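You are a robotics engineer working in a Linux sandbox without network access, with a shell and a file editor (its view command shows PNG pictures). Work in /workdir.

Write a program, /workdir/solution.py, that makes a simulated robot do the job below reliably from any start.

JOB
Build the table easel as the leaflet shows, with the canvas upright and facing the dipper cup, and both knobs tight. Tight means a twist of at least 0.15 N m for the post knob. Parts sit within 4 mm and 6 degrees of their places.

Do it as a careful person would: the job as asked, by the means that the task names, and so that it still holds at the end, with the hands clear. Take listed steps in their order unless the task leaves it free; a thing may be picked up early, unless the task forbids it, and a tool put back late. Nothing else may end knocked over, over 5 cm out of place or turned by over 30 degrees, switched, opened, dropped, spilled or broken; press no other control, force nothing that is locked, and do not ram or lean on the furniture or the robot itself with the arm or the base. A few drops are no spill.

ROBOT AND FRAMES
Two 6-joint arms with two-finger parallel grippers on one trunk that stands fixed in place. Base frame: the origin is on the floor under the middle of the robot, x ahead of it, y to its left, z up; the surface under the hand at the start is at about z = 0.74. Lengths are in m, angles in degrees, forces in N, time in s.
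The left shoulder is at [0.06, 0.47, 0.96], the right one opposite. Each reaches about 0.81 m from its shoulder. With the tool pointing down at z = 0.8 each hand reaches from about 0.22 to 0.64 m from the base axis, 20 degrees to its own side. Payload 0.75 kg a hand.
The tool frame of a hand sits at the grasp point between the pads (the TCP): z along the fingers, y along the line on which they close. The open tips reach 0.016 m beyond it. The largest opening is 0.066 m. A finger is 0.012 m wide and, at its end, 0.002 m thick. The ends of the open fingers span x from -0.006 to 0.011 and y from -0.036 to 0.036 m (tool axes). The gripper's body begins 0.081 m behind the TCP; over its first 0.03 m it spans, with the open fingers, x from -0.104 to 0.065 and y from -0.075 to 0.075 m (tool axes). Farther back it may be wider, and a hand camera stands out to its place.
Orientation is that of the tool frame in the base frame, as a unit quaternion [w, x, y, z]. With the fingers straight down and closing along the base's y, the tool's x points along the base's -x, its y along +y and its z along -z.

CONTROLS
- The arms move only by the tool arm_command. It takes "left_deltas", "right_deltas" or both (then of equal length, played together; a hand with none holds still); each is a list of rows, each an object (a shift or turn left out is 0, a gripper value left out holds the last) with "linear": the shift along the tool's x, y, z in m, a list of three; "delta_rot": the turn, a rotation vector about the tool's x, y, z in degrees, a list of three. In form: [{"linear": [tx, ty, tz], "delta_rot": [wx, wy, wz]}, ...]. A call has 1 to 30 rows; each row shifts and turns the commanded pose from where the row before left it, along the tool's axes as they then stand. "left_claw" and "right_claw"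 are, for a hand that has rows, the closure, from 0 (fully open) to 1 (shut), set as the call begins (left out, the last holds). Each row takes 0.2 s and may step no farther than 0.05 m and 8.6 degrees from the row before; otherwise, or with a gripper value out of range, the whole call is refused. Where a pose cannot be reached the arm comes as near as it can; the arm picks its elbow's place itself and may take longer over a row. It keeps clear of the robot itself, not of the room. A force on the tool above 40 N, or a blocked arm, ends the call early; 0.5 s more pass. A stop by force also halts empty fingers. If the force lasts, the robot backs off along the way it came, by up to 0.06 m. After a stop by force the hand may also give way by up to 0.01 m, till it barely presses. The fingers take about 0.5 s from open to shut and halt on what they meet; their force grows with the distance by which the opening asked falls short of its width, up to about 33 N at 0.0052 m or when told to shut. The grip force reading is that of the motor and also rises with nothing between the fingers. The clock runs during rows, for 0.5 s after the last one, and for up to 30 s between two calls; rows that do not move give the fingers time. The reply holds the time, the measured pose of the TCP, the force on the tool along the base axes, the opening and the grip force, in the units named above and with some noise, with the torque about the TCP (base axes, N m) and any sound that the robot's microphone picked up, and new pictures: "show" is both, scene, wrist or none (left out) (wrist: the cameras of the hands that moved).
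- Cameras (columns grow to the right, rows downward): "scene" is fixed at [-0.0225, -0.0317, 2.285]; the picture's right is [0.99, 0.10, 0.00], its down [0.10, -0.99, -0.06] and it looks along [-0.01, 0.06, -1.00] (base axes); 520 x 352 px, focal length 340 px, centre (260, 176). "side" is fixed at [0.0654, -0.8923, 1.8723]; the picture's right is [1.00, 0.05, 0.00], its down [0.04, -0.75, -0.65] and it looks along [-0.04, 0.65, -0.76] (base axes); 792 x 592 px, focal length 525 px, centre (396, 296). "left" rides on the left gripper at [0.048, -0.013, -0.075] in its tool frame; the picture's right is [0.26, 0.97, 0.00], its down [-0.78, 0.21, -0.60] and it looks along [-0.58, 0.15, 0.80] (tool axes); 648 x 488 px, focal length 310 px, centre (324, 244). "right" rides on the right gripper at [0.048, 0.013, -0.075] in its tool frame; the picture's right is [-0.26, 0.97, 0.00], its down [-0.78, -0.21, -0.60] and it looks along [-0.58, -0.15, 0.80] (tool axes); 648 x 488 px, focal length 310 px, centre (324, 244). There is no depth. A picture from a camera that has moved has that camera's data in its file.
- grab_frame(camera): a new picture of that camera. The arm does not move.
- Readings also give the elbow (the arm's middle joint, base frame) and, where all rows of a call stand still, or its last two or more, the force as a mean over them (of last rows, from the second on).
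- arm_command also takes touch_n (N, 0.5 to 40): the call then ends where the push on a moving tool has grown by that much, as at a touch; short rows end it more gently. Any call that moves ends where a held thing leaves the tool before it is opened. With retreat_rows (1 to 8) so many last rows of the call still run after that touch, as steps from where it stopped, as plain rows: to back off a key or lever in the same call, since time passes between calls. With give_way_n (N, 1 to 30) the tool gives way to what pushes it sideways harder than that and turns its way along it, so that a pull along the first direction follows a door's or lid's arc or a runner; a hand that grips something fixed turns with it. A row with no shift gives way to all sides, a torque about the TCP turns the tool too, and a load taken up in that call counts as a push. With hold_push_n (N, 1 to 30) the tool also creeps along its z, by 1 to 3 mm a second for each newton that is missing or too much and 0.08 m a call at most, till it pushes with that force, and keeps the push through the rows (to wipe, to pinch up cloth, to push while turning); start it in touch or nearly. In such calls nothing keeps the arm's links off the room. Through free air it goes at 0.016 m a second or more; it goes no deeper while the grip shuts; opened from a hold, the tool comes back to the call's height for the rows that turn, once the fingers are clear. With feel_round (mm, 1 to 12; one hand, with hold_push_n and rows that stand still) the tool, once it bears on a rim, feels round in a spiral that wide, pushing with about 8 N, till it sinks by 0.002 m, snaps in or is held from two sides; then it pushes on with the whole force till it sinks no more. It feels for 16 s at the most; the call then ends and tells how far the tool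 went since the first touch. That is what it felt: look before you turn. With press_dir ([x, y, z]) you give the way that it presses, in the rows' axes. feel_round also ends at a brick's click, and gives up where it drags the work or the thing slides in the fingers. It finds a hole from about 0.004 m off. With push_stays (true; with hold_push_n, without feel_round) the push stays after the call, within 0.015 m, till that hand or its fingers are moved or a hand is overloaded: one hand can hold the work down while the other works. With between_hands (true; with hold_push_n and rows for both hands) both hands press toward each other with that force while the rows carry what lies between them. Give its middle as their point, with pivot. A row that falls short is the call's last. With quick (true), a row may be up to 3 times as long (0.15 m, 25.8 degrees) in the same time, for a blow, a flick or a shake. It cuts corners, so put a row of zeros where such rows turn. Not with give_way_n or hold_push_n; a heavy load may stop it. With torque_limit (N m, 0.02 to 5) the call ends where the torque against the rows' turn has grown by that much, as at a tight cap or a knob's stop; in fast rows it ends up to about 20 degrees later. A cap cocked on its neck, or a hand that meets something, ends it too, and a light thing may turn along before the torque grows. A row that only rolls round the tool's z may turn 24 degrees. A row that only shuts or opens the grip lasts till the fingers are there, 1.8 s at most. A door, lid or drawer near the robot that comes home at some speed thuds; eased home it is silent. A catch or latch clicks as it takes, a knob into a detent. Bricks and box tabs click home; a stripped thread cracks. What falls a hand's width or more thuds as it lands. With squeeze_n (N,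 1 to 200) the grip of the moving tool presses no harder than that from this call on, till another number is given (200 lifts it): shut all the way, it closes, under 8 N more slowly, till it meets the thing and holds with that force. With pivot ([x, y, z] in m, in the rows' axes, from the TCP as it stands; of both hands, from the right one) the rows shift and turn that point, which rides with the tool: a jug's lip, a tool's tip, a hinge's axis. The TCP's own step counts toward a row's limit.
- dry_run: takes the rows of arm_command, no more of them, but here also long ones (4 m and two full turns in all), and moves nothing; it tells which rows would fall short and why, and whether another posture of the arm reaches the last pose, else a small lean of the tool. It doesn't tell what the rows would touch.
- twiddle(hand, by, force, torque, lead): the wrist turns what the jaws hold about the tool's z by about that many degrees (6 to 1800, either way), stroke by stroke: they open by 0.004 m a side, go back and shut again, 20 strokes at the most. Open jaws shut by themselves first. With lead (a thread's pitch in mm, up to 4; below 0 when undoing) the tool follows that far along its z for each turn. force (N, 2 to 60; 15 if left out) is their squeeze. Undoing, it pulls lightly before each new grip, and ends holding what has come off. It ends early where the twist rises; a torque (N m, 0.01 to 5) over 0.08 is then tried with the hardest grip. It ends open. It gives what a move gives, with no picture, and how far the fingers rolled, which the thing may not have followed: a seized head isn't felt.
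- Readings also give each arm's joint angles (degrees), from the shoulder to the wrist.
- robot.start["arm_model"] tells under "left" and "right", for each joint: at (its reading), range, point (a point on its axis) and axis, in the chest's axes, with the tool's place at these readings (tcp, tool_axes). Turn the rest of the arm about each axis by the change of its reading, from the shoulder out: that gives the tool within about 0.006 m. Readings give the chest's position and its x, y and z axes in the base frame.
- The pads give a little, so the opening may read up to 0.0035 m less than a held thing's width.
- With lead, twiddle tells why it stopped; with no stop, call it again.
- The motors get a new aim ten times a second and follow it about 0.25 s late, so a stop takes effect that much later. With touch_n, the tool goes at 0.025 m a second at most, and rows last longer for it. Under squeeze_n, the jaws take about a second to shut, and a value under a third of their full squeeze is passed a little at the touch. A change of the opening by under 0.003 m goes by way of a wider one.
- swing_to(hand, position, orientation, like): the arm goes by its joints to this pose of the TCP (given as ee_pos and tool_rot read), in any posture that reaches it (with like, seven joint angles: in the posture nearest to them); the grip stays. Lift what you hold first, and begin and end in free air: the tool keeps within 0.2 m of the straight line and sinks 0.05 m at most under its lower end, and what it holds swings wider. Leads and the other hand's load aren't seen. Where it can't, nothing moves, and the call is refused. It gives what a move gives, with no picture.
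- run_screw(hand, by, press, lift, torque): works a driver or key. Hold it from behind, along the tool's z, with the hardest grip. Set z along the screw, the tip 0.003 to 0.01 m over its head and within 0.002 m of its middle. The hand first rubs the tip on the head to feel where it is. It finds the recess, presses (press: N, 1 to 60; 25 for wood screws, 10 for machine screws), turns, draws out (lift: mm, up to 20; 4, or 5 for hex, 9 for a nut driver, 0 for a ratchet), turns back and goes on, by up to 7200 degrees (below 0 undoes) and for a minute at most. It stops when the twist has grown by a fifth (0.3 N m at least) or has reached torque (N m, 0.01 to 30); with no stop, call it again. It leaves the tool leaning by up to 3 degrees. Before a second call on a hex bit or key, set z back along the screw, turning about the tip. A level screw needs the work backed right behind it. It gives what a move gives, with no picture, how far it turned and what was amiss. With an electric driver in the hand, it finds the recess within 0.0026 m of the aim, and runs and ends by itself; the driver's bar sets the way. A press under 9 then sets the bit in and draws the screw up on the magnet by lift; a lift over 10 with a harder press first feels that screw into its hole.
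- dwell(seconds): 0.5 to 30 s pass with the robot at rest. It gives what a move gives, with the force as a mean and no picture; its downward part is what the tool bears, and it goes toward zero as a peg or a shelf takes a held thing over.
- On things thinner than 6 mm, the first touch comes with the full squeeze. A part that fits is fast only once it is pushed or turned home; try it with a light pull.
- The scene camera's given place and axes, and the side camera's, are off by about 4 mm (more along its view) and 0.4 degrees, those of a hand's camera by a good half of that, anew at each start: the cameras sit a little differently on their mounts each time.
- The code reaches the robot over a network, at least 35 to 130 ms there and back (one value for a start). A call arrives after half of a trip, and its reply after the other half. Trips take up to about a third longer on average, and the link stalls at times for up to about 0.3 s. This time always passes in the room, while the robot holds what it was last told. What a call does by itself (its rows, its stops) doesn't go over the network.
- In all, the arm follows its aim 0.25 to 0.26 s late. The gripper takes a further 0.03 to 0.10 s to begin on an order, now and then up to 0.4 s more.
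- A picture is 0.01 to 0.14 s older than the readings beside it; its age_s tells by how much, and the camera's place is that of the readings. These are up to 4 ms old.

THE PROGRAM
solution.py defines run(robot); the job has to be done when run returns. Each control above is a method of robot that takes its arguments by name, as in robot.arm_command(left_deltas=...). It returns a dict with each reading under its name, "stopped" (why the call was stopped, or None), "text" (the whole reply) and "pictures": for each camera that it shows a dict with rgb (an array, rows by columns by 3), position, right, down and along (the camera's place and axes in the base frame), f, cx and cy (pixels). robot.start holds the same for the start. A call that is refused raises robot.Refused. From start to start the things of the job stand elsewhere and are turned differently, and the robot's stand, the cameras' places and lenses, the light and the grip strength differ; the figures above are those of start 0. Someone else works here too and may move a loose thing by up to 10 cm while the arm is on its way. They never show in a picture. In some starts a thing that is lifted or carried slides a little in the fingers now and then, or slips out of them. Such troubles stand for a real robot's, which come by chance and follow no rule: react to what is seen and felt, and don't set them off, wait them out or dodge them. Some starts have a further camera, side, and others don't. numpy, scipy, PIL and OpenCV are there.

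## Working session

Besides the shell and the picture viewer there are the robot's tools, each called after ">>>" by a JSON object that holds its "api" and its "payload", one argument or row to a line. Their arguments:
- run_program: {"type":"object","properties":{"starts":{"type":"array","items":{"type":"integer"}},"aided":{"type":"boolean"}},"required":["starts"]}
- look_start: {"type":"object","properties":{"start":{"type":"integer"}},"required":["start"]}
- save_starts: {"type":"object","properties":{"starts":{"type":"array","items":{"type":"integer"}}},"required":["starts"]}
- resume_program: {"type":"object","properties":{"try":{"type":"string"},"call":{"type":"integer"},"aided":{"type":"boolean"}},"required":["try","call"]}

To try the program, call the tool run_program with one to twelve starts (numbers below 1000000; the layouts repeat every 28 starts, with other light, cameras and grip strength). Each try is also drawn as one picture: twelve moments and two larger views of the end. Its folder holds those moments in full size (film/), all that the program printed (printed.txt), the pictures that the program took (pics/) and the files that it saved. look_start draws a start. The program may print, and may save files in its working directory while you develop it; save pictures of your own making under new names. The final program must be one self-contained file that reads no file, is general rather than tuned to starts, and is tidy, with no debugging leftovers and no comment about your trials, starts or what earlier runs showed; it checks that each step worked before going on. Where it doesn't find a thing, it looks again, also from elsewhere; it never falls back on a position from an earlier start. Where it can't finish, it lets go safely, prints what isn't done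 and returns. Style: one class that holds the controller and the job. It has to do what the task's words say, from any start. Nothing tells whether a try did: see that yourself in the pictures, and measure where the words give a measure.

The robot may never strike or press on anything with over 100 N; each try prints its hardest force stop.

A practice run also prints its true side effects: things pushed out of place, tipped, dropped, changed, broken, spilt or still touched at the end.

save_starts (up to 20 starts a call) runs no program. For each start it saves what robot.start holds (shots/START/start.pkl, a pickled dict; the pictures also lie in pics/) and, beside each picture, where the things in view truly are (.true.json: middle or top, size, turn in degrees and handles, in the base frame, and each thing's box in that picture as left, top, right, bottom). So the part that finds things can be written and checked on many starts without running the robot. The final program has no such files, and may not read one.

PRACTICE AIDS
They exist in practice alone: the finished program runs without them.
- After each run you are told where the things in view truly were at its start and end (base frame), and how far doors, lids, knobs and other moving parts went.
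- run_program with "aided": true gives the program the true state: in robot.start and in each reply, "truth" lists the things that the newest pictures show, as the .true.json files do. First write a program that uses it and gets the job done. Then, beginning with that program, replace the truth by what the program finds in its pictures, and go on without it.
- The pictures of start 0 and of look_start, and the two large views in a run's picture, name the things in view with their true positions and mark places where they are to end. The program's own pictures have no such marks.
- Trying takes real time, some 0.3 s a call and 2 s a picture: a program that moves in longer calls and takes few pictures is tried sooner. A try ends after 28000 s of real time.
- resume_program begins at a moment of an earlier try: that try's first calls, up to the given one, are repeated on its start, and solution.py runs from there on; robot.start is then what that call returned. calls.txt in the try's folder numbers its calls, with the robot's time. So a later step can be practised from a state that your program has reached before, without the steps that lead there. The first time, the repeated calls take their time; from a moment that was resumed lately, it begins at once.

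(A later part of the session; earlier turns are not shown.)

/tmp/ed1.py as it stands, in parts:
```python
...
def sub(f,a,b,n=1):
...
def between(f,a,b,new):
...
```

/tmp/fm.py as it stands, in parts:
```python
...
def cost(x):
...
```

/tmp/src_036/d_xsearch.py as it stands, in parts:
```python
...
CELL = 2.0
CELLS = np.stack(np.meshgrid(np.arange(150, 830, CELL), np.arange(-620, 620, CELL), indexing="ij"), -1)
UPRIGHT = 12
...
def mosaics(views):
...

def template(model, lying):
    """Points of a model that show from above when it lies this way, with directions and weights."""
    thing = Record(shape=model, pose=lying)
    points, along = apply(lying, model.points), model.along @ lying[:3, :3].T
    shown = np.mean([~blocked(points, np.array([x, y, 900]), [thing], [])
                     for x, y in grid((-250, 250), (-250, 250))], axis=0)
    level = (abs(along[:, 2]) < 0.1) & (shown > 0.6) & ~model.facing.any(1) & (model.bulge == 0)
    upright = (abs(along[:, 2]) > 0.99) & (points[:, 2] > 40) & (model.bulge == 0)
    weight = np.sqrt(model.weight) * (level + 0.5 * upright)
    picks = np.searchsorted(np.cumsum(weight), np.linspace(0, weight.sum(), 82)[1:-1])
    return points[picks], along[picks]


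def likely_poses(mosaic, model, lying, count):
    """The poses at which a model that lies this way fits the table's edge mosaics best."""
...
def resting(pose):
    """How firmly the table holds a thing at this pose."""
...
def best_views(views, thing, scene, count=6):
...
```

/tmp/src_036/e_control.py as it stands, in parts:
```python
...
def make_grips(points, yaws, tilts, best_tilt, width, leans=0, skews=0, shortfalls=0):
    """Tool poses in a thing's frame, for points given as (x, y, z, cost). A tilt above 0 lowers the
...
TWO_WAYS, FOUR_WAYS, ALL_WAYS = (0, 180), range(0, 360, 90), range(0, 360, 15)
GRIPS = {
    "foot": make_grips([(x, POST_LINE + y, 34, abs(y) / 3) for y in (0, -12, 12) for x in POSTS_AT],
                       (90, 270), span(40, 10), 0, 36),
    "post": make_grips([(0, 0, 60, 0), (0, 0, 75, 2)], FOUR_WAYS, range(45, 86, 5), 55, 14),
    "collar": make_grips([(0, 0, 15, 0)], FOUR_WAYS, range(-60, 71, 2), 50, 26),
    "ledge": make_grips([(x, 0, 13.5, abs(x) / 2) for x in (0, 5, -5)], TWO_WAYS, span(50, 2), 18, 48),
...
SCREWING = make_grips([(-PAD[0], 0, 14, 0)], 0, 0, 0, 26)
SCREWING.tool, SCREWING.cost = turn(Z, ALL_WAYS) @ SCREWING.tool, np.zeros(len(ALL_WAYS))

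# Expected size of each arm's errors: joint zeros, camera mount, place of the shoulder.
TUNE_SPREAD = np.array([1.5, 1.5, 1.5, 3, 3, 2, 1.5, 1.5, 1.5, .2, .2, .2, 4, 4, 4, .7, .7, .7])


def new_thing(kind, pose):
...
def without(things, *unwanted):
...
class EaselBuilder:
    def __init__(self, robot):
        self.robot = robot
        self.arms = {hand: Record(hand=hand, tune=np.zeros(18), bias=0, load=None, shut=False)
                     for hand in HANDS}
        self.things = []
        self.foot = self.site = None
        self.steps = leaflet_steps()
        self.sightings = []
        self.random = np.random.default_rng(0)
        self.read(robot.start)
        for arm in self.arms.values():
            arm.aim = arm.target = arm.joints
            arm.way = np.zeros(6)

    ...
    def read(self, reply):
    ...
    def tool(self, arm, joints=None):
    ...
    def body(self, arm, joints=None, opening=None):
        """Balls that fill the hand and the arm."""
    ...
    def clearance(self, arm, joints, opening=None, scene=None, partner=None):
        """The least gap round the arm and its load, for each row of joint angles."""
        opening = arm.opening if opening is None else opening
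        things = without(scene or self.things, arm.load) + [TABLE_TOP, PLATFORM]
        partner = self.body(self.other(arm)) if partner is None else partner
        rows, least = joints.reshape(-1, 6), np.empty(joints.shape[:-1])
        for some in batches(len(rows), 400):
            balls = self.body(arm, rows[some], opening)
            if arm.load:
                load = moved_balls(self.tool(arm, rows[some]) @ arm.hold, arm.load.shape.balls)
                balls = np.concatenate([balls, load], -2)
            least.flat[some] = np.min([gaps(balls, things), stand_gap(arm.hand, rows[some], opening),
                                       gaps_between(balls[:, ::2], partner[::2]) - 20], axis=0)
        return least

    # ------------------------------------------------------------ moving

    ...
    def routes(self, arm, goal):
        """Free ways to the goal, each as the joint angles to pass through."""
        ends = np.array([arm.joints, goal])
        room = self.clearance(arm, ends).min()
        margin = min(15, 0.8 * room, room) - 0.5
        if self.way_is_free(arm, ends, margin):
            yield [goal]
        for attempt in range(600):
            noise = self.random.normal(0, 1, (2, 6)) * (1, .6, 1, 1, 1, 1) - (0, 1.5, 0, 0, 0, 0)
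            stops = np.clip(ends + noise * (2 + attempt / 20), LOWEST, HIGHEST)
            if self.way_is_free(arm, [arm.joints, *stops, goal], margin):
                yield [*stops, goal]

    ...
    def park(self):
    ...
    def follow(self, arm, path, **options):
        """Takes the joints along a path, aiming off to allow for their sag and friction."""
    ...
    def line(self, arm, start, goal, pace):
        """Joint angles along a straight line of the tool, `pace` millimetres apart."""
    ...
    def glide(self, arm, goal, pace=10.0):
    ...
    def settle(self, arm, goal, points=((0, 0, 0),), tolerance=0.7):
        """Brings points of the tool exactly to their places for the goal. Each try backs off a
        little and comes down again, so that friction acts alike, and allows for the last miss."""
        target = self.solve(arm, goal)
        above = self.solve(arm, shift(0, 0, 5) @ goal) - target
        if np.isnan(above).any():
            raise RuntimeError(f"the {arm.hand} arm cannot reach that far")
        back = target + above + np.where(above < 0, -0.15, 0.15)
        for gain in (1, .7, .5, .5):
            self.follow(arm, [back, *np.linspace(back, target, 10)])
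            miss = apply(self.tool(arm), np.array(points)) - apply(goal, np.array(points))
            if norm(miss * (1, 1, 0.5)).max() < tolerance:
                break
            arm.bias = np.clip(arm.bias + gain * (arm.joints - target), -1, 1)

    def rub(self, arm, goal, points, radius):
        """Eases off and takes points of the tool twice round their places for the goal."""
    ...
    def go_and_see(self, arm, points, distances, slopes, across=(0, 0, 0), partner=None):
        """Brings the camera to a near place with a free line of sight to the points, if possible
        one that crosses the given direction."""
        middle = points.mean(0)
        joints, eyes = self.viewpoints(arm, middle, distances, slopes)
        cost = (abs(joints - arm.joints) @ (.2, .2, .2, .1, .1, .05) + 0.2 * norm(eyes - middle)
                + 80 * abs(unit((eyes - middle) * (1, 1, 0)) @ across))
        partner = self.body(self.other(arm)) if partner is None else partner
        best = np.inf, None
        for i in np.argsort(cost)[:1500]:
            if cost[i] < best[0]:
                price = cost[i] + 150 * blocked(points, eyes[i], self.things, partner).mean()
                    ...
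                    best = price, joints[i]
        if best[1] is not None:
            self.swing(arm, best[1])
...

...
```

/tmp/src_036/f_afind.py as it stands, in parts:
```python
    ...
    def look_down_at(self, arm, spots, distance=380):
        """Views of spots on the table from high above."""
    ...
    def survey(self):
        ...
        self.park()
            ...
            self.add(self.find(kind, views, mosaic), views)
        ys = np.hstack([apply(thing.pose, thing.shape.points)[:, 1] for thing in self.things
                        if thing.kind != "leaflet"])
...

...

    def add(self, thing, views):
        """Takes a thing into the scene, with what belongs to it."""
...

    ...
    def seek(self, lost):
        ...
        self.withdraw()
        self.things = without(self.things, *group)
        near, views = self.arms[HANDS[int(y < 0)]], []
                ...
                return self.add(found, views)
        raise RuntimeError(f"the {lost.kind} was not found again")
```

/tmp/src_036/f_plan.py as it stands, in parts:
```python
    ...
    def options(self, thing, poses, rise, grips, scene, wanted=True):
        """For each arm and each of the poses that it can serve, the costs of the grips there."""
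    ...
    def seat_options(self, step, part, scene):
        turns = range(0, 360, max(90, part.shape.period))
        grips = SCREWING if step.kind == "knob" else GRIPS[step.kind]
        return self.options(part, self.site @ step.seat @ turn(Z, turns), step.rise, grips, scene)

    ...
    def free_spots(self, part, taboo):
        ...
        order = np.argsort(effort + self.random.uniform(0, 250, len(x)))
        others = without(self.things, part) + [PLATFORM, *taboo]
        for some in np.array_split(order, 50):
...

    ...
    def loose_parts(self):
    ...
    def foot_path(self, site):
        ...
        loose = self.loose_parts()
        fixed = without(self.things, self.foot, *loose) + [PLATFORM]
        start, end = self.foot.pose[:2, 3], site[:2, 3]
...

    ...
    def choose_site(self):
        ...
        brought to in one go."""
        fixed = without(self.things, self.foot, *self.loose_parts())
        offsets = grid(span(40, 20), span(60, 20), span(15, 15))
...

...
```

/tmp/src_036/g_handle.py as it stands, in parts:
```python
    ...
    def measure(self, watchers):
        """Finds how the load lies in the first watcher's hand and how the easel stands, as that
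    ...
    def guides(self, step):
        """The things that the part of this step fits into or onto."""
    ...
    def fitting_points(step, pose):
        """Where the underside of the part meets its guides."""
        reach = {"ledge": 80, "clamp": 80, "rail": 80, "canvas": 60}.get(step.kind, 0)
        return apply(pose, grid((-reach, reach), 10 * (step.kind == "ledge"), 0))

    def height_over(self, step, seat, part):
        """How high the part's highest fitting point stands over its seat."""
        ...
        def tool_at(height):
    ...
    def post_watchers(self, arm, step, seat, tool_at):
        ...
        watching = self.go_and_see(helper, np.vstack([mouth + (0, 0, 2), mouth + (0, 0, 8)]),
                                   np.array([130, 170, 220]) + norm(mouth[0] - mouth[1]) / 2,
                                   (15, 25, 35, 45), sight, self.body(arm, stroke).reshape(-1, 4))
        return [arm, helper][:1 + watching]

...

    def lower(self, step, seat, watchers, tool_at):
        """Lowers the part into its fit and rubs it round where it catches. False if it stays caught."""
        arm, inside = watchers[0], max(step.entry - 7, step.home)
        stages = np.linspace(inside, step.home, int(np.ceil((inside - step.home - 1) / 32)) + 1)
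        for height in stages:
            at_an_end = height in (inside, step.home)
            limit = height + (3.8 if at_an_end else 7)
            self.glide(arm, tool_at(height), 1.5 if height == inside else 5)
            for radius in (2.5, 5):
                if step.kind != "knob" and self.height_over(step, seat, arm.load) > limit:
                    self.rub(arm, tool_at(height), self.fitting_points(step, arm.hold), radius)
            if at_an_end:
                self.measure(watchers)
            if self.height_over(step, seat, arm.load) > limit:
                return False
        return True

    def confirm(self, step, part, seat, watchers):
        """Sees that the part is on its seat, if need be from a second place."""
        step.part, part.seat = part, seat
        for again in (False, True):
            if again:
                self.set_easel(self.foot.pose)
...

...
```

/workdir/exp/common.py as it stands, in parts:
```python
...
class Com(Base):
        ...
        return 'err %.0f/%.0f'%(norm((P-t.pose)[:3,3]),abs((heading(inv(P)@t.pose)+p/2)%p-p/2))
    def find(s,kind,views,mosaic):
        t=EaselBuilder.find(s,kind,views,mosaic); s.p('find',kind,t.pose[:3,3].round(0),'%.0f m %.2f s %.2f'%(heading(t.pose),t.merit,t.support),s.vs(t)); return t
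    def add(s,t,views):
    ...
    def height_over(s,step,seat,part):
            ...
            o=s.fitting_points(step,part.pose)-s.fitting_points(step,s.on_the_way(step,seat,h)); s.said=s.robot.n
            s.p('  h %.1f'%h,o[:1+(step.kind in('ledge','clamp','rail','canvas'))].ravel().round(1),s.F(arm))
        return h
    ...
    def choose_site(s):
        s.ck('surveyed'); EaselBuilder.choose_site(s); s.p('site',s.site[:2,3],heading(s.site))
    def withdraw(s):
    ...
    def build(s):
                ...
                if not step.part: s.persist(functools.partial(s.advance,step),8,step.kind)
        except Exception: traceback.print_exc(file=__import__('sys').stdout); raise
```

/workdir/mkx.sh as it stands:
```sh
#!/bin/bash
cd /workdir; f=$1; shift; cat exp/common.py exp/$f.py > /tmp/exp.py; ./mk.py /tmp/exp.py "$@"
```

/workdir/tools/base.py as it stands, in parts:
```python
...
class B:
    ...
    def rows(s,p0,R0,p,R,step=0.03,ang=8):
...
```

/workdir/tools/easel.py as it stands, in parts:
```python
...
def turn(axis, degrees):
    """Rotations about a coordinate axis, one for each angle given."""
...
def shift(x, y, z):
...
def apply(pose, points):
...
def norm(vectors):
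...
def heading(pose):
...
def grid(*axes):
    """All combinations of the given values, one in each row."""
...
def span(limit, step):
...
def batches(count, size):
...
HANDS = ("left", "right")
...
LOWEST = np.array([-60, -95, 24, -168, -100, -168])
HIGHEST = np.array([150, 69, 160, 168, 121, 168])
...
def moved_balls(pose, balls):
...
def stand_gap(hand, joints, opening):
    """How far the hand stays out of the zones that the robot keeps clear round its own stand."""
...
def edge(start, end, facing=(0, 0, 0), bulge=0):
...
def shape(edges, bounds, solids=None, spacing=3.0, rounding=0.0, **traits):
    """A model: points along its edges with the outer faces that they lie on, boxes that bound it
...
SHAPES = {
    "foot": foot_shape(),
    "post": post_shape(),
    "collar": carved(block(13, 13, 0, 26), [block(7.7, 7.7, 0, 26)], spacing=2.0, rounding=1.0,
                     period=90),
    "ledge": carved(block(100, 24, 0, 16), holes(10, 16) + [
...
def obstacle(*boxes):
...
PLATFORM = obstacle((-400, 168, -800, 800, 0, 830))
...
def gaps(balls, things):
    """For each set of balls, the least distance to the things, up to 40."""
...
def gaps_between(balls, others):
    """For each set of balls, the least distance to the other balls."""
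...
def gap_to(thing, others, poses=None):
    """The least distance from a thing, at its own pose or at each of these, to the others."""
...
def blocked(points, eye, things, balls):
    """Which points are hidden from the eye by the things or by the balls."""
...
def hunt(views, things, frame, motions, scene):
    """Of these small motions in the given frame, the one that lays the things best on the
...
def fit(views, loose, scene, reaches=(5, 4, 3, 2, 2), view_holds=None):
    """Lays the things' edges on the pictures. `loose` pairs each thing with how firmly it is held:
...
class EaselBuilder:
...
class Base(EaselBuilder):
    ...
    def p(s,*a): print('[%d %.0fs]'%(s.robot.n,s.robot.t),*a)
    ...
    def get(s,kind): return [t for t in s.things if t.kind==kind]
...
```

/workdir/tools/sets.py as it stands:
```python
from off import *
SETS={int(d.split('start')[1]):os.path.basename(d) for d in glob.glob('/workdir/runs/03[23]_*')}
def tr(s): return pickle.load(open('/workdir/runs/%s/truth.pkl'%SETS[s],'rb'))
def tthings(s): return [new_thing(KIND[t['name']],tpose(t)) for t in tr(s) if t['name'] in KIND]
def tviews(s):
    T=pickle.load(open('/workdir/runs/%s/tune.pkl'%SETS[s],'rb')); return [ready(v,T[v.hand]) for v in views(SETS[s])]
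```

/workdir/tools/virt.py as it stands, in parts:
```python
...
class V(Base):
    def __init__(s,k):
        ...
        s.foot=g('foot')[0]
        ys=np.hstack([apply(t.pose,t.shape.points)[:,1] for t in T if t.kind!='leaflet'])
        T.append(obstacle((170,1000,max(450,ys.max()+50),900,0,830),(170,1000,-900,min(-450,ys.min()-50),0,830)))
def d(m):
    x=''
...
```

View /workdir/runs/036_start11/film.png

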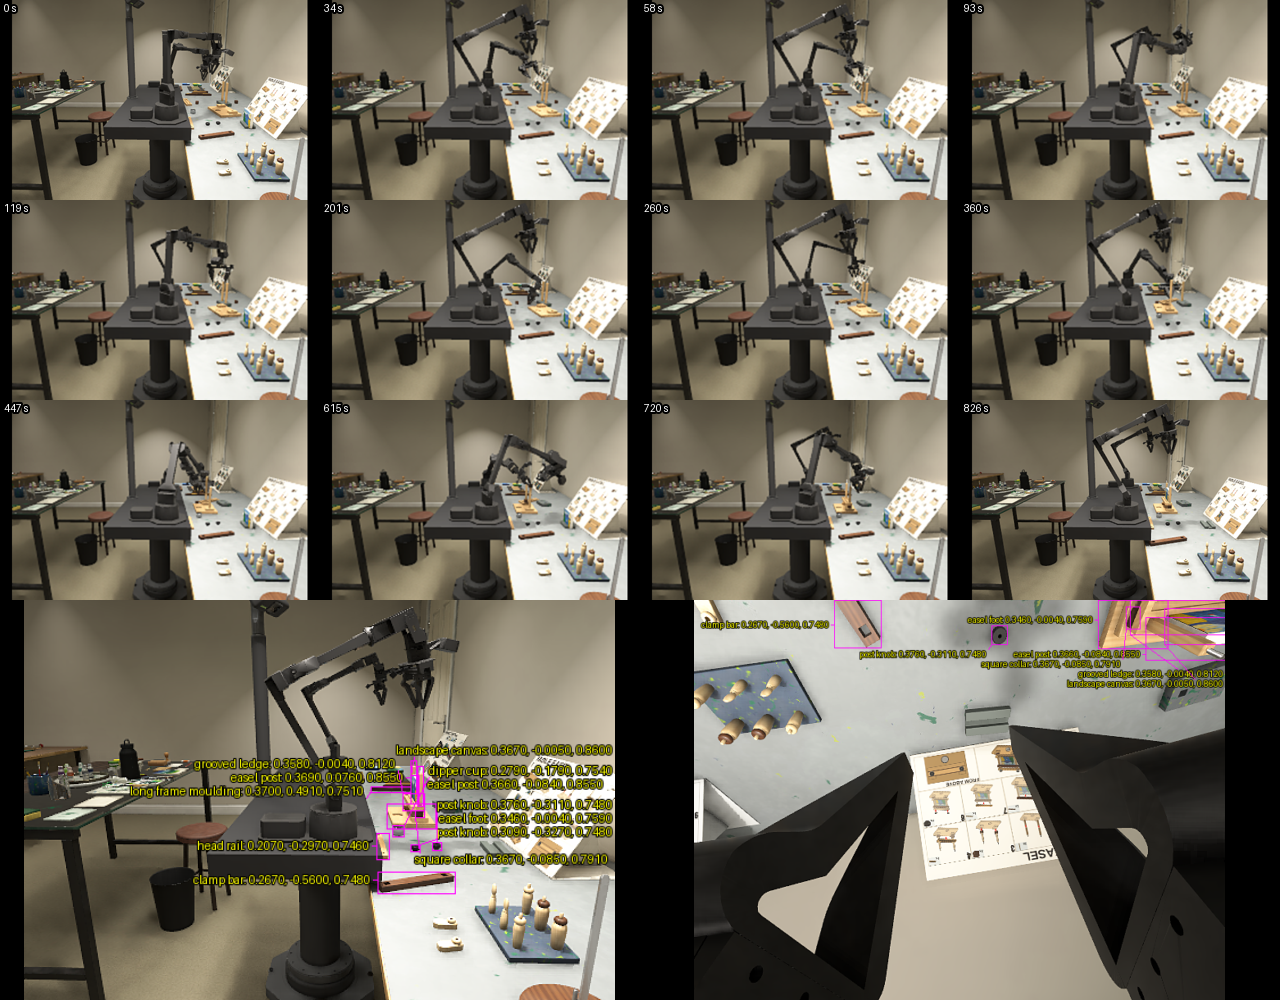

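```bash
cd /workdir; for s in 7 4; do echo "=== $s"; n=$(./lg 036 $s | grep "CK step ledge" | head -1 | sed 's/^\[\([0-9]*\).*/\1/'); m=$(./lg 036 $s | grep "CK step canvas" | head -1 | sed 's/^\[\([0-9]*\).*/\1/'); ./lg 036 $s $n $m | grep -v "Looking\|built\|real\|truth" | cut -c1-170; done; echo === 1;  ./lg 036 1 | grep -B22 -A16 "LOWER collar False" | cut -c1-170
```

```text
=== 7
[362 654s]   foot -0.1 -0.4 0.4 -0.0 0.1 0.3 | foot 0.82/168 post 0.80/95 post 0.79/53 collar 0.77/97 SEAT -0.0 0.4 0.2 0.0 0.0 -0.4
[362 654s] calib 26 med 1.2 max 2.7 [1.2 1.4]
[362 654s] CK step ledge rss 263 cpu 96
[362 654s] take ledge right cost 325 tilt 40 [574. -70. 740.] [475. -25.]
[372 671s]   locate ledge [ 0.7  0.3 -0.1  0.2] sup 0.91/110 err 1/0
[377 683s]   settled in 3 [-0.2  0.8 -0.1]
[378 685s]   grip 47.6 32.3 [-0.   1.  -0.1  0.1 -0.1  0.1]
[386 698s]   locate ledge [2.2 1.8 0.1 0.1] sup 0.92/109 err 2/0
[386 698s] CK step ledge rss 263 cpu 99
[386 698s] take ledge left cost 67 tilt 42 [473. -23. 740.] [425. 325.]
[396 713s]   locate ledge [-0.2  0.3 -0.2  0.2] sup 0.94/123 err 1/0
[400 722s]   settled in 2 [-0.5 -0.5  0.1]
[401 724s]   grip 47.6 32.7 [ 1.2 -1.3  1.1 -0.6 -0.2  0.1]
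[413 744s]   locate ledge [-4.2  0.9  0.1 -0.1] sup 0.94/121 err 2/0
[413 744s] CK step ledge rss 263 cpu 102
[413 744s] take ledge left cost 26 tilt 16 [429. 326. 740.] final
[420 755s]   locate ledge [-0.2 -0.1  0.1  0.1] sup 0.95/120 err 2/0
[425 767s]   settled in 3 [-0.9 -0.2  0.5]
[426 768s]   grip 47.6 31.9 [-0.4 -0.3  0.2  0.   0.1 -0.1]
[435 783s]   foot 1.3 -0.8 -0.2 0.1 -0.0 -0.1 | foot 0.81/103 post 0.90/43 post 0.66/62 collar 0.00/0 ledge 0.86/156 
[435 783s]   hold [-0.3  0.  -0.4 -0.4  0.  -0.1] 2
[438 787s]   foot -0.4 0.0 -0.8 -0.1 0.0 0.1 | foot 0.81/104 post 0.83/10 post 0.64/20 collar 0.00/0 ledge 0.84/236 
[438 787s]   hold [-0.5 -0.   0.3 -0.1 -0.   0. ] 2
[442 799s]   settled in 4 [-0.4  0.1 -0.2 -0.2  0.1 -0. ]
[443 801s]   h 128.5 [ 0.8  0.2 -0.6  1.2  0.2  0. ] [0.5, -0.7, 1.6]
[444 802s]   foot -1.0 0.9 1.9 0.1 0.2 0.0 | foot 0.80/106 post 0.80/23 post 0.57/27 collar 0.00/0 ledge 0.76/237 
[444 802s]   hold [-0.1 -0.  -0.1 -0.1  0.3  0. ] 2
[444 802s]   h 126.2 [ 0.3 -0.1 -0.4  0.2 -0.1  0. ] [-0.2, 0.0, 0.3]
[445 804s]   h 96.4 [-0.1 -0.3 -0.2  0.2 -0.3  0. ] [0.1, -0.6, 0.9]
[446 806s]   h 65.7 [ 0.5 -0.3 -0.4  1.  -0.3  0. ] [-0.2, -0.6, 0.4]
[447 808s]   h 33.2 [ 0.6 -0.2 -0.1  0.9 -0.2  0. ] [-0.3, 0.2, 1.1]
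[448 810s]   h 3.7 [ 0.3 -0.7 -0.1  0.5 -0.7 -0. ] [-0.2, -0.6, 0.8]
[448 810s]   RUB 2.5
[449 816s]   h 1.2 [-0.1 -1.2 -0.5  0.2 -1.2 -0. ] [3.2, -4.3, -2.8]
[450 817s]   foot 0.0 -0.5 -1.4 -0.4 -0.3 -0.2 | foot 0.79/112 post 0.79/51 post 0.59/40 collar 0.00/0 ledge 0.89/157 
[450 817s]   hold [ 0.   0.  -0.1  0.2  0.  -0. ] 2
[450 817s]   h 2.7 [-0.4 -1.1 -0.2  0.4 -1.1 -0.5] [2.2, -4.7, -2.7]
[450 817s]   LOWER ledge False
[452 824s]   foot 1.0 -0.3 -0.4 0.5 0.0 0.2 | foot 0.81/103 post 0.73/34 post 0.48/53 collar 0.00/0 ledge 0.86/230 
[452 824s]   hold [-0.1 -0.   0.1 -0.   0.   0. ] 2
[455 833s]   settled in 3 [ 0.3  0.   0.6 -0.   0.   0.5]
[456 835s]   h 128.0 [ 0.7  0.1 -0.3  0.5  0.1 -0.1] [-0.4, -0.2, 1.8]
[457 836s]   foot -0.7 0.3 -0.4 -0.0 0.1 0.0 | foot 0.81/105 post 0.80/24 post 0.61/26 collar 0.00/0 ledge 0.85/241 
[457 836s]   hold [ 0.  0. -0.  0. -0.  0.] 2
[457 836s]   h 128.2 [ 0.5  0.1 -0.6 -0.2  0.1  0. ] [0.4, -0.7, 1.1]
[458 839s]   h 96.1 [ 1.3  0.1 -0.5  1.4  0.1  0. ] [0.3, -0.5, 0.9]
[459 841s]   h 65.7 [ 1.5 -0.  -0.5  1.4 -0.   0. ] [0.7, -1.7, 1.3]
[460 843s]   h 33.9 [ 1.   0.4 -0.7  1.2  0.4  0. ] [-0.3, -0.4, 0.6]
[461 845s]   h 3.1 [ 0.6  1.1 -0.6  1.1  1.1  0. ] [0.7, -1.1, 0.9]
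[461 845s]   RUB 2.5
[462 851s]   h 1.8 [-0.   0.5 -0.4 -0.2  0.5  0. ] [4.5, -5.9, -3.0]
[463 852s]   foot -0.3 -0.1 0.8 -0.2 -0.3 -0.3 | foot 0.80/111 post 0.74/51 post 0.59/35 collar 0.00/0 ledge 0.90/163 
[463 852s]   hold [ 0.1  0.  -0.2  0.1 -0.1 -0. ] 2
[463 852s]   h 0.8 [-0.6 -0.1 -0.3  0.3 -0.  -0.2] [3.9, -6.9, -2.4]
[463 852s]   LOWER ledge True
[466 860s]   foot 0.1 0.0 1.1 0.1 0.2 0.1 | foot 0.79/107 post 0.71/105 post 0.58/60 ledge 0.93/179 SEAT -0.2 0.2 -0.0 -0.1 0.1 0.3
[466 860s] calib 27 med 1.1 max 2.7 [1.4 0.4]
[466 860s] CK step canvas rss 263 cpu 110
[466 860s] take canvas right cost 17 tilt -20 [ 544. -257.  746.] final
=== 4
[367 674s]   foot -0.0 0.3 0.1 0.2 -0.1 -0.0 | foot 0.90/143 post 0.72/91 post 0.86/54 collar 0.82/86 SEAT 0.3 0.5 0.3 -0.0 0.1 0.2
[367 674s] calib 26 med 1.2 max 2.6 [0.8 1.5]
[367 674s] CK step ledge rss 256 cpu 94
[367 674s] take ledge left cost 23 tilt 16 [548. 300. 741.] final
[376 688s]   locate ledge [ 0.2  0.5 -0.1  0.3] sup 0.93/121 err 2/0
[382 702s]   settled in 4 [-0.2 -0.2 -0.7]
[383 704s]   grip 47.4 32.6 [ 1.1 -0.6 -0.6  0.1 -0.1 -0.1]
[392 718s]   foot -0.4 -0.2 0.4 0.2 0.1 0.2 | foot 0.90/66 post 0.94/54 post 0.86/61 collar 0.66/4 ledge 0.89/141 
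[392 718s]   hold [ 0.2 -0.2  0.6 -0.4 -0.1 -0.1] 2
[395 722s]   foot 0.4 0.1 -0.6 -0.1 -0.0 -0.1 | foot 0.88/69 post 0.82/21 post 0.85/20 collar 0.65/4 ledge 0.93/233 
[395 722s]   hold [-0.   0.   0.1  0.1  0.1  0. ] 2
[399 734s]   settled in 4 [-0.3 -0.5 -0.1 -0.6 -0.5  0.5]
[400 736s]   h 126.9 [ 0.5 -0.2 -1.1  0.7 -0.2  0. ] [1.1, -0.9, 1.3]
[401 737s]   foot -0.3 -0.0 0.0 -0.0 0.0 0.0 | foot 0.87/70 post 0.85/33 post 0.80/26 collar 0.60/3 ledge 0.90/241 
[401 737s]   hold [ 0.  -0.   0.  -0.1 -0.   0. ] 2
[401 737s]   h 126.7 [ 0.4 -0.4 -1.2  0.4 -0.4  0. ] [0.4, -0.5, 1.4]
[402 739s]   h 97.1 [ 0.8  0.5 -0.9  0.7  0.5  0. ] [0.0, -0.9, 1.4]
[403 741s]   h 62.9 [ 1.1  0.3 -0.7  1.7  0.3  0. ] [-1.7, 0.6, 0.4]
[404 743s]   h 33.6 [ 2.  -1.2 -0.9  1.6 -1.2  0. ] [-0.8, -1.1, 1.8]
[405 745s]   h 2.9 [ 1.5 -1.3 -0.8  1.3 -1.3 -0. ] [-1.3, 2.0, 2.7]
[405 745s]   RUB 2.5
[406 751s]   h 2.1 [ 1.1 -0.2  0.   0.6 -0.2 -0.2] [-2.4, 2.3, -1.6]
[407 752s]   foot -0.3 0.5 0.1 -0.2 0.1 -0.1 | foot 0.85/79 post 0.89/56 post 0.84/30 collar 0.00/0 ledge 0.92/163 
[407 752s]   hold [ 0.  -0.  -0.  -0.1  0.  -0. ] 2
[407 752s]   h 2.6 [-0.1 -0.6 -1.3  0.2 -0.6 -0.3] [0.9, -2.2, 1.3]
[407 752s]   LOWER ledge False
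[409 759s]   foot 0.2 -0.3 0.3 0.3 -0.2 0.1 | foot 0.87/70 post 0.81/35 post 0.78/48 collar 0.68/4 ledge 0.92/207 
[409 759s]   hold [-0.   0.1  0.   0.3  0.   0. ] 2
[413 771s]   settled in 4 [-0.8  0.7  0.6 -1.1  0.7 -0.6]
[414 773s]   h 128.5 [ 0.6 -0.2 -1.4  1.7 -0.2 -0.3] [0.3, -0.9, 0.9]
[415 773s]   foot 0.4 0.1 -0.4 -0.1 0.0 0.2 | foot 0.87/70 post 0.84/31 post 0.84/25 collar 0.68/4 ledge 0.90/235 
[415 773s]   hold [ 0.  -0.   0.1 -0.2 -0.   0. ] 2
[415 773s]   h 128.8 [ 0.8  0.  -1.2  0.3  0.   0. ] [0.7, -0.7, 1.4]
[416 776s]   h 96.3 [ 1.8 -1.7 -1.5  2.  -1.7  0. ] [-0.2, 0.0, 1.9]
[417 778s]   h 64.6 [ 0.8 -2.1 -1.5  1.2 -2.1  0. ] [-0.5, 0.2, 1.8]
[418 780s]   h 32.8 [ 0.1 -1.1 -1.5  0.6 -1.1  0. ] [0.2, -1.0, 1.8]
[419 782s]   h 2.5 [ 0.1 -0.8 -1.5  0.3 -0.8  0. ] [0.5, 0.5, 3.2]
[419 782s]   RUB 2.5
[420 788s]   h 1.6 [ 0.9 -2.6 -1.   0.9 -2.6  0. ] [3.5, -5.5, -1.5]
[421 789s]   foot 1.2 0.6 0.0 -0.1 0.1 -0.2 | foot 0.85/79 post 0.91/54 post 0.87/30 collar 0.00/0 ledge 0.93/162 
[421 789s]   hold [ 0.   0.  -0.2  0.   0.3 -0. ] 2
[421 789s]   h 1.2 [-0.5 -0.6 -0.9  0.5 -0.6 -0.3] [3.5, -4.5, -1.1]
[421 789s]   LOWER ledge True
[424 797s]   foot 0.3 -0.1 1.3 0.1 0.1 0.3 | foot 0.86/77 post 0.74/103 post 0.79/58 ledge 0.96/164 SEAT 0.3 0.3 0.1 -0.1 -0.2 0.1
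[424 797s] calib 27 med 1.3 max 2.6 [1.6 1.5]
[424 797s] CK step canvas rss 256 cpu 102
[424 797s] take canvas right cost 17 tilt -20 [ 381. -222.  747.] final
=== 1
[369 656s] CK step collar rss 259 cpu 91
[369 656s] take collar left cost 24 tilt 50 [475. 225. 740.] final
[379 674s]   locate collar [-0.3 -0.2 -0.1  0.4] sup 0.96/70 err 5/0
[382 680s]   settled in 1 [-0.1 -0.   0.7]
[383 682s]   grip 24.9 32.6 [ 0.4 -1.1  1.3 -0.2 -0.5  0.1]
[393 696s]   foot 1.1 -0.2 -0.0 0.0 -0.0 -0.2 | foot 0.92/89 post 0.81/112 post 0.73/50 collar 0.93/36 collar 0.89/89 
[393 696s]   hold [-1.1  0.1 -0.1  0.2  1.   0.4] 2
[396 701s]   foot 0.1 0.5 0.1 0.0 -0.1 0.2 | foot 0.95/82 post 0.73/41 post 0.79/50 collar 0.92/33 collar 0.93/96 
[396 701s]   hold [ 0.3  0.  -0.  -0.1 -0.2  0. ] 2
[398 707s]   settled in 2 [0.2 0.5 0.4 0.2 0.5 0.4]
[399 709s]   h 152.1 [ 0.1 -0.3 -0. ] [0.1, -1.1, 1.4]
[400 710s]   foot -0.4 0.0 0.5 -0.0 0.0 -0.1 | foot 0.96/81 post 0.81/24 post 0.71/50 collar 0.91/29 collar 0.89/95 
[400 710s]   hold [ 0.1  0.   0.  -0.  -0.4  0.1] 2
[400 710s]   h 151.4 [-0.2 -0.4  0. ] [1.6, -1.2, 2.1]
[401 712s]   h 121.8 [-0.1  0.4  0. ] [0.1, -1.5, 1.8]
[402 714s]   h 89.6 [0.3 0.1 0. ] [-0.5, 1.2, 1.7]
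[403 716s]   h 60.1 [0.4 0.2 0. ] [-0.1, -1.3, 1.3]
[404 718s]   h 32.2 [ 0.9 -0.5  0. ] [-0.1, -0.9, 2.1]
[405 720s]   h 1.1 [ 1.5 -1.4  0. ] [-2.7, 5.6, 1.7]
[406 721s]   foot 0.7 0.0 -1.0 0.0 0.2 0.1 | foot 0.84/108 post 0.80/72 post 0.84/50 collar 0.85/27 collar 0.86/48 
[406 721s]   hold [-0.4 -0.   0.1  0.2  0.9 -0.3] 2
[406 721s]   h 2.4 [ 0.5 -0.4 -0.3] [-1.3, 5.6, 2.6]
[406 721s]   LOWER collar False
[408 729s]   foot 0.6 0.5 0.5 0.0 -0.2 -0.4 | foot 0.95/81 post 0.86/59 post 0.79/50 collar 0.91/32 collar 0.91/97 
[408 729s]   hold [ 0.4  0.  -0.1 -0.1 -0.5  0.2] 2
[409 732s]   settled in 1 [-0.4 -0.1 -0.6 -0.4 -0.1 -0.6]
[410 734s]   h 152.4 [-0.2 -0.5 -0.1] [0.2, -0.9, 1.2]
[411 735s]   foot -0.3 -0.3 -0.3 -0.1 0.0 0.1 | foot 0.96/80 post 0.84/23 post 0.75/50 collar 0.90/32 collar 0.91/94 
[411 735s]   hold [ 0.1  0.   0.1 -0.1 -0.  -0.1] 2
[411 735s]   h 152.6 [-0.2 -0.5  0. ] [-0.6, -0.8, 0.5]
[412 738s]   h 121.7 [-0.1 -0.6  0. ] [-0.5, -1.9, 1.2]
[413 740s]   h 91.6 [-0.3 -0.1  0. ] [0.7, -1.5, 1.9]
[414 742s]   h 61.6 [ 0. -0.  0.] [0.3, -1.1, 1.9]
[415 744s]   h 32.0 [ 0.2 -0.1  0. ] [0.2, -0.7, 1.4]
[416 746s]   h 0.7 [ 0.2  0.4 -0. ] [-2.0, 7.2, 2.8]
[417 747s]   foot -0.8 -0.7 0.3 -0.2 0.0 0.0 | foot 0.86/108 post 0.82/75 post 0.84/50 collar 0.87/27 collar 0.92/47 
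[417 747s]   hold [-0.1 -0.  -0.1 -0.  -0.  -0.2] 2
[417 747s]   h 0.4 [ 0.7 -0.4 -0.2] [-2.7, 6.9, 2.3]
[417 747s]   LOWER collar True
```

```bash
cd /workdir; cat /tmp/ed1.py; cat > /tmp/p1.py <<'E'
exec(open('/tmp/ed1.py').read())
sub('src/d_xsearch.py','''CELLS = np.stack(np.meshgrid(np.arange(150, 830, CELL), np.arange(-620, 620, CELL), indexing="ij"), -1)''',
'''CELLS = np.dstack(np.meshgrid(np.arange(150, 830, CELL), span(700, CELL), indexing="ij"))''')
sub('src/d_xsearch.py','''def template(model, lying):''','''def table_front(mosaic):
    """Where the table begins: at the last of the edges that run right across before the robot."""
    across = np.median(mosaic(0)[6, :80, 150:-150], axis=1)
    return CELLS[np.flatnonzero(across > 45).max(initial=0), 0, X]


def template(model, lying):''')
sub('src/e_control.py','''SCREWING.tool, SCREWING.cost = turn(Z, ALL_WAYS) @ SCREWING.tool, np.zeros(len(ALL_WAYS))
''','''SCREWING.tool, SCREWING.cost = turn(Z, ALL_WAYS) @ SCREWING.tool, np.zeros(len(ALL_WAYS))
SLEEVING = make_grips([(0, 0, 15, 0)], FOUR_WAYS, range(52, 71), 54, 26)
MOUNTING_GRIPS = {**GRIPS, "knob": SCREWING, "collar": SLEEVING}
# How far from its middle a part meets its guides.
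FITS = {"ledge": (80, 0), "clamp": (80, 0), "rail": (80, 0), "canvas": (60, 0), "cup": (14, 14)}
''')
sub('src/f_plan.py','''        grips = SCREWING if step.kind == "knob" else GRIPS[step.kind]
        return self.options(part, self.site @ step.seat @ turn(Z, turns), step.rise, grips, scene)''',
'''        poses = self.site @ step.seat @ turn(Z, turns)
        return self.options(part, poses, step.rise, MOUNTING_GRIPS[step.kind], scene)''')
sub('src/e_control.py','''        self.foot = self.site = None
''','''        self.foot = self.site = self.front = self.table_ends = None
''')
sub('src/e_control.py','''            balls = self.body(arm, rows[some], opening)
            if arm.load:
                load = moved_balls(self.tool(arm, rows[some]) @ arm.hold, arm.load.shape.balls)
                balls = np.concatenate([balls, load], -2)
            least.flat[some] = np.min([gaps(balls, things), stand_gap(arm.hand, rows[some], opening),
                                       gaps_between(balls[:, ::2], partner[::2]) - 20], axis=0)
''','''            balls = self.body(arm, rows[some], opening)
            room = [stand_gap(arm.hand, rows[some], opening)]
            if arm.load:
                poses = self.tool(arm, rows[some]) @ arm.hold
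                balls = np.concatenate([balls, moved_balls(poses, arm.load.shape.balls)], -2)
                room.append(np.maximum(poses[:, X, 3] - self.front, 5))
            room += [gaps(balls, things), gaps_between(balls[:, ::2], partner[::2]) - 20]
            least.flat[some] = np.min(room, axis=0)
''')
sub('src/e_control.py','''        """The least gap round the arm and its load, for each row of joint angles."""''',
'''        """The least gap round the arm and its load, for each row of joint angles. A load also
        keeps its distance from the table's edge."""''')
sub('src/e_control.py','''            stops = np.clip(ends + noise * (2 + attempt / 20), LOWEST, HIGHEST)
''','''            stops = np.clip(ends + noise * (2 + attempt / 20), LOWEST, HIGHEST)
            stops[:, 2] = np.maximum(stops[:, 2], 40)
''')
sub('src/e_control.py','''            self.follow(arm, [back, *np.linspace(back, target, 10)])
''','''            away = self.line(arm, self.tool(arm, arm.target), self.tool(arm, back), 12)
            self.follow(arm, [*away, *np.linspace(back, target, 10)])
''')
between('src/e_control.py','''        best = np.inf, None
        for i in np.argsort(cost)[:1500]:''','''        if best[1] is not None:''','''        order, best = np.argsort(cost), (np.inf, None)
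        for some in (order[part] for part in batches(len(order), 100)):
            if cost[some[0]] < best[0]:
                for i in some[self.clearance(arm, joints[some], partner=partner) > 25]:
                    if cost[i] < best[0]:
                        hidden = blocked(points, eyes[i], self.things, partner).mean()
                        best = min(best, (cost[i] + 150 * hidden, joints[i]), key=first)
''')
# finding
between('src/f_afind.py','''        ys = np.hstack(''','''    def add(self''','''        self.front = max(table_front(mosaic), self.extent(X)[0] - 70)
        self.table_ends = self.fence()
        self.things.append(self.table_ends)
        return True

    def extent(self, axis):
        """From where to where the job's own things lie."""
        values = np.hstack([apply(thing.pose, thing.shape.points)[:, axis] for thing in self.things
                            if thing.kind not in ("leaflet", "obstacle")])
        return values.min(), values.max()

    def fence(self):
        """The two ends of the table, where other work lies."""
        right, left = self.extent(Y)
        return obstacle((170, 1000, max(450, left + 50), 900, 0, 830),
                        (170, 1000, -900, min(-450, right - 50), 0, 830))

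    def no_ground(self, overhang):
        """Where nothing may be put."""
        return [PLATFORM, self.table_ends, obstacle((-400, self.front - overhang, -900, 900, 0, 830))]

    def find(self, kind, views, mosaic, middle=(450, 0), reach=(600, 560)):
        """The best match for a thing of this kind where no known thing stands."""
        lying, matches = shift(0, 0, 6 * (kind == "canvas")), [new_thing(kind, np.eye(4))]
        likely = [(merit / (1 + norm((pose[:2, 3] - middle) / reach) ** 8), pose)
                  for merit, pose in likely_poses(mosaic, SHAPES[kind], lying, 300)]
        for merit, pose in sorted(likely, key=first, reverse=True):
            if gap_to(new_thing(kind, pose), self.things + [PLATFORM]) < -3:
                continue
            if kind == "leaflet":
                slides = grid(span(100, 3), 0, 0, 0, 0, 0)
                leaflet = new_thing(kind, pose)
                nearest = best_views(views, leaflet, self.things, 4)
                pose = hunt(nearest, [leaflet], pose, slides, self.things) @ pose
            for flip in TWO_WAYS[:1 + (kind == "ledge")]:
                thing = new_thing(kind, pose @ turn(Z, flip))
                fit(best_views(views, thing, self.things), [(thing, resting(pose))], self.things,
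                    (5, 4, 3, 2))
                thing.merit = merit * thing.support ** 2
                matches.append(thing)
            if len(matches) > 8:
                break
        return max(matches, key=lambda thing: thing.merit)

''')
between('src/f_afind.py','''        self.things = without(self.things, *group)''','''        raise RuntimeError(f"the {lost.kind} was not found again")''','''        fences = [thing for thing in self.things if thing.kind == "obstacle"]
        known = without(self.things, *group, *fences)
        kind, views = "holder" if lost.kind == "post" else lost.kind, []
        for wide in (False, True):
            self.things = known + fences + [guard]
            self.park()
            if wide:
                views += sum(map(self.overview, self.arms.values()), [])
            else:
                views += self.look_down_at(self.arms[HANDS[int(y < 0)]],
                                           grid((x - 40, x + 40), (y - 40, y + 40)), 320)
            self.things = list(known)
            found = self.find(kind, views, mosaics(views), (x, y), 800 if wide else 200)
            if found.merit > (0.15 if wide else 0.3):
                self.add(found, views)
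                return self.things.append(self.fence())
''')
sub('src/f_plan.py','''others = without(self.things, part) + [PLATFORM, *taboo]''','''others = [*without(self.things, part), *self.no_ground(0), *taboo]''')
sub('src/f_plan.py','''fixed = without(self.things, self.foot, *loose) + [PLATFORM]''','''fixed = without(self.things, self.foot, *loose) + self.no_ground(20)''')
sub('src/f_plan.py','''fixed = without(self.things, self.foot, *self.loose_parts())''','''fixed = without(self.things, self.foot, *self.loose_parts()) + self.no_ground(20)''')
sub('src/g_handle.py','''        reach = {"ledge": 80, "clamp": 80, "rail": 80, "canvas": 60}.get(step.kind, 0)
        return apply(pose, grid((-reach, reach), 10 * (step.kind == "ledge"), 0))''',
'''        x, y = FITS.get(step.kind, (0, 0))
        return apply(pose @ shift(0, 10 * (step.kind == "ledge"), 0), grid((-x, x), (-y, y), 0))''')
sub('src/g_handle.py','''np.array([130, 170, 220]) + norm(mouth[0] - mouth[1]) / 2,
                                   (15, 25, 35, 45), sight''','''np.array([130, 170, 220, 280]) + norm(mouth[0] - mouth[-1]) / 2,
                                   (15, 25, 35, 45), sight''')
between('src/g_handle.py','''    def lower(self''','''    def confirm(''','''    def lower(self, step, seat, watchers, tool_at):
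        """Lowers the part into its fit, and on as far as it slides. False if it stays caught at the
        mouth."""
        arm, inside = watchers[0], max(step.entry - 7, step.home)

        def sinks_to(height, pace, play):
            self.glide(arm, tool_at(height), pace)
            for radius in (2.5, 5):
                if step.kind != "knob" and self.height_over(step, seat, arm.load) > height + play:
                    self.rub(arm, tool_at(height), self.fitting_points(step, arm.hold), radius)
            return self.height_over(step, seat, arm.load) <= height + play

        sinks_to(inside, 1.5, 3.8)
        self.measure(watchers)
        if self.height_over(step, seat, arm.load) > inside + 3.8:
            return False
        for height in np.linspace(inside, step.home, int((inside - step.home + 31) / 32) + 1)[1:]:
            if not sinks_to(height, 5, 7):
                break
        return True

''')
E
python3 /tmp/p1.py && ./mk.py && echo ok
```

```text
import re
def sub(f,a,b,n=1):
    s=open(f).read(); assert s.count(a)>=1,(f,a); open(f,'w').write(s.replace(a,b,n))
def between(f,a,b,new):
    s=open(f).read(); i=s.index(a); j=s.index(b,i) if b else len(s); open(f,'w').write(s[:i]+new+s[j:])
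ok
```

```bash
cd /workdir; cat > /tmp/p2.py <<'E'
exec(open('/tmp/ed1.py').read())
between('tools/virt.py','''        ys=np.hstack(''','''def d(m):''','''        s.front=262 if k in (3,6,8,9,16,20,22,25,26) else {4:176,10:180,11:174,13:178,18:174,19:180}.get(k,min(212,s.extent(X)[0]-10)); s.table_ends=s.fence(); T.append(s.table_ends)
''')
sub('exp/common.py','''    def find(s,kind,views,mosaic):
        t=EaselBuilder.find(s,kind,views,mosaic);''','''    def find(s,kind,views,mosaic,*a):
        t=EaselBuilder.find(s,kind,views,mosaic,*a);''')
sub('exp/common.py','''s.p('site',s.site[:2,3],heading(s.site))''','''s.p('site',s.site[:2,3],heading(s.site),'front',s.front)''')
sub('exp/common.py','''        except Exception: traceback.print_exc(file=__import__('sys').stdout); raise''','''        except Exception: print('TB',traceback.format_exc()[:3000]); raise''')
sub('exp/common.py','''s.p('  h %.1f'%h,o[:1+(step.kind in('ledge','clamp','rail','canvas'))]''','''s.p('  h %.1f'%h,o[::3][:1+(step.kind in('ledge','clamp','rail','canvas'))]''')
E
python3 /tmp/p2.py; ./mk.py; time ./va $(seq 0 27)
```

```text
0 site 340 0 -90 clr:ledgL58 clr:clamR46 clr:railR53 clr:knobR59 dragR14/41 dragR25/8 postL0 postL0 collL31 rel:collL48 collR18 ledgL27 canvR17 clamR16 railR16 knobL12 knobR12 cupL26 13s
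1 site 340 0 -90 clr:collL51 clr:clamR46 clr:railR46 clr:knobL53 clr:cupL26 dragL25/8 postL0 postL0 collL14 collL24 ledgL27 canvR17 clamR16 railR16 knobL12 knobR12 cupL26 11s
2 site 340 0 -90 clr:knobL50 clr:knobR49 dragL25/8 postL4 postL4 collL10 collL24 ledgL29 canvR17 clamR16 railR16 knobL12 knobR12 cupL26 12s
3 site 360 0 -90 clr:collL41 clr:railR48 clr:knobL41 clr:cupR26 dragL25/25 postL0 postL0 collL10 collL26 ledgL27 canvR29 clamR18 railR18 knobL12 rel:knobR47 knobR12 cupR26 10s
4 site 340 0 -90 clr:collL60 clr:ledgL58 clr:railR83*(x0 z15 t0 l-8 s0) clr:knobL30 dragL25/8 postL0 postL0 collL15 rel:collL34 collR15 ledgL27 canvR17 clamR16 railR16 knobL12 knobR14 cupL28 15s
5 site 340 0 -90 clr:collL63 clr:clamR46 clr:knobL30 dragR25/8 postL0 postL6 collL10 collL24 ledgL27 canvR17 clamR16 railR16 knobL12 knobR12 cupL28 9s
6 site 360 -20 -90 clr:collR119*(x-10 z24 t50 l0 s24) clr:railR45 clr:knobR56 clr:cupL26 clr:collR38 dragR25/12 postL0 postL0 collR21 collR10 ledgL31 canvR46 clamR15 railR15 knobL15 knobR13 cupL26 18s
7 site 340 0 -90 clr:railR78*(x0 z14 t0 l4 s0) clr:knobL30 dragR25/8 postL0 postL0 collL10 rel:collL51*(x5 z18 t54 l0 s8) collR13 rel:ledgR322 rel:ledgL68 ledgL27 canvR17 clamR16 railR16 knobL12 knobR17 cupL26 15s
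8 site 360 0 -90 clr:collL92*(x-0 z14 t40 l0 s-24) clr:ledgL59 clr:railR48 clr:knobR68 dragR25/14 postL0 postL0 collL9 collL28 ledgL27 canvR25 clamR18 railR18 knobL12 knobR21 cupL26 12s
9 site 360 0 -90 clr:collL27 clr:railR48 clr:knobL30 clr:knobR34 clr:cupR26 dragL25/19 postL0 postL0 rel:collL30 collL9 collL29 ledgL33 canvR19 clamR18 railR18 knobL12 knobR12 cupR26 14s
10 site 340 0 -90 clr:collR37 clr:ledgL62 clr:knobL45 clr:cupR26 dragR25/9 postL0 postL0 collL27 collR10 ledgL27 canvR17 clamR16 railR16 knobL12 knobR12 cupR26 14s
11 site 340 0 -90 clr:collL57 clr:ledgL111*(x44 z17 t0 l-8 s0) clr:railR158*(x-88 z17 t0 l-16 s0) clr:cupR27 dragR25/8 postL0 postL0 collL12 collL24 ledgL27 canvR17 clamR27 railR16 rel:knobR285 rel:knobR59 knobL12 knobR13 cupR26 32s
12 site 340 0 -90 clr:collL37 clr:ledgL104*(x0 z17 t0 l-8 s10) clr:clamR46 clr:knobL30 clr:cupR30 dragL25/22 postL0 postL0 collL10 collL24 ledgL27 canvR17 clamR16 FAIL rail 12s
13 site 340 0 -90 clr:ledgL62*(x0 z14 t0 l0 s0) clr:railL83*(x0 z15 t0 l-8 s0) clr:knobL30 clr:knobR79 clr:cupR28 dragL19/39 dragL25/8 postL0 postL0 rel:collL34 collL13 rel:collL40 collL24 ledgL27 canvR17 clamR21 railL16 knobL12 knobR12 cupR26 19s
14 site 340 0 -90 clr:railL46 clr:knobL58 clr:cupR26 dragL25/8 postL5 postL6 collL10 collL24 ledgL31 canvR17 clamR21 railL16 knobL12 knobR13 cupR26 10s
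15 site 340 0 -90 clr:collL60 clr:collL43 clr:ledgL60 clr:railR96*(x44 z15 t0 l8 s0) dragR25/8 postL0 postL0 collL10 collL26 ledgL27 canvR17 clamR16 railR16 knobL13 knobR12 cupL26 13s
16 site 360 0 -90 clr:collL49 clr:knobL31 clr:knobR30 clr:cupL26 dragR10/34 dragL25/16 postL0 postL0 collL28 collL28 ledgL27 canvR22 clamR18 railR18 knobL12 knobR12 cupL26 12s
17 site 340 0 -90 clr:collL30 clr:collL45 clr:ledgL97*(x0 z15 t-40 l4 s10) clr:knobL30 clr:cupR26 dragR25/40 postL0 postL0 collL12 collL24 ledgL27 canvR17 clamR23 railR16 knobL12 knobR12 cupR26 14s
18 site 340 0 -90 clr:collL28 clr:clamR46 clr:railR83*(x0 z15 t0 l8 s0) clr:knobL55 dragL25/8 postL0 postL0 collL10 collL24 ledgL27 canvR17 clamR16 railR16 knobL12 knobR12 cupL26 17s
19 site 340 0 -105 clr:collL27 clr:clamR45 clr:railR127*(x0 z17 t0 l-16 s0) clr:knobL31 clr:cupL26 dragL25/8 postL0 postL0 collL9 rel:collL293 rel:collL69 collR47 ledgL27 canvR19 clamR15 railR15 knobL13 knobR24 cupL26 35s
20 site 360 0 -90 clr:collL41 clr:clamL185*(x44 z17 t-29 l-14 s10) clr:railR89*(x0 z14 t40 l0 s-10) clr:knobL30 clr:cupR27 dragL25/8 postL0 postL2 collL16 rel:collL46 collL27 ledgL27 canvR28 clamL18 railR18 knobL12 knobR12 cupR26 14s
21 site 340 0 -90 clr:collL34 clr:railR78*(x0 z14 t0 l-4 s0) dragL25/14 postL0 postL0 collL11 collL30 ledgL30 canvR17 clamR16 railR16 rel:knobR76 knobL31 knobR12 cupL26 19s
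22 site 340 0 -90 clr:clamR49*(x0 z14 t20 l0 s0) clr:railR46 clr:knobL71*(x2 z19 t45 l0 s0) clr:knobR57 dragL25/29 postL0 postL6 collL10 collL33 ledgL27 canvR17 clamR16 railR16 knobL12 knobR12 cupL26 11s
23 site 340 0 -90 clr:clamL46 clr:railR48*(x0 z14 t10 l0 s0) clr:knobL51 dragL25/8 postL0 postL0 collL20 collL24 ledgL27 canvR17 clamL16 railR16 knobL12 knobR12 cupL26 16s
24 site 340 0 -90 clr:collL26 clr:collL62*(x4 z19 t40 l0 s-8) clr:knobR61 clr:cupR26 dragL11/25 dragR25/8 postL0 postL0 collL10 collL24 ledgL38 canvR17 clamR16 railR16 knobL12 knobR12 cupR26 20s
25 site 360 0 -90 clr:collL44 clr:railR49*(x0 z14 t10 l0 s0) clr:knobL49 clr:cupR27 dragL25/8 postL0 postL0 collL10 rel:collL58 collL28 ledgL32 canvR19 clamR18 railR18 knobL12 knobR12 cupR26 15s
26 site 360 0 -90 clr:railR48 clr:cupL26 dragR11/25 dragL25/8 postL10 postL10 collL9 collL26 ledgL27 canvR19 clamR18 railR18 rel:knobR294 rel:knobR59 knobL12 knobR12 cupL26 24s
27 site 340 0 -90 clr:collL49 clr:knobL59 clr:cupR26 dragL25/8 postL0 postL8 collL17 collL24 ledgL27 canvR17 clamR16 railR16 knobL12 knobR12 cupR26 11s
real	3m58.483s
user	7m3.104s
sys	0m35.460s
```

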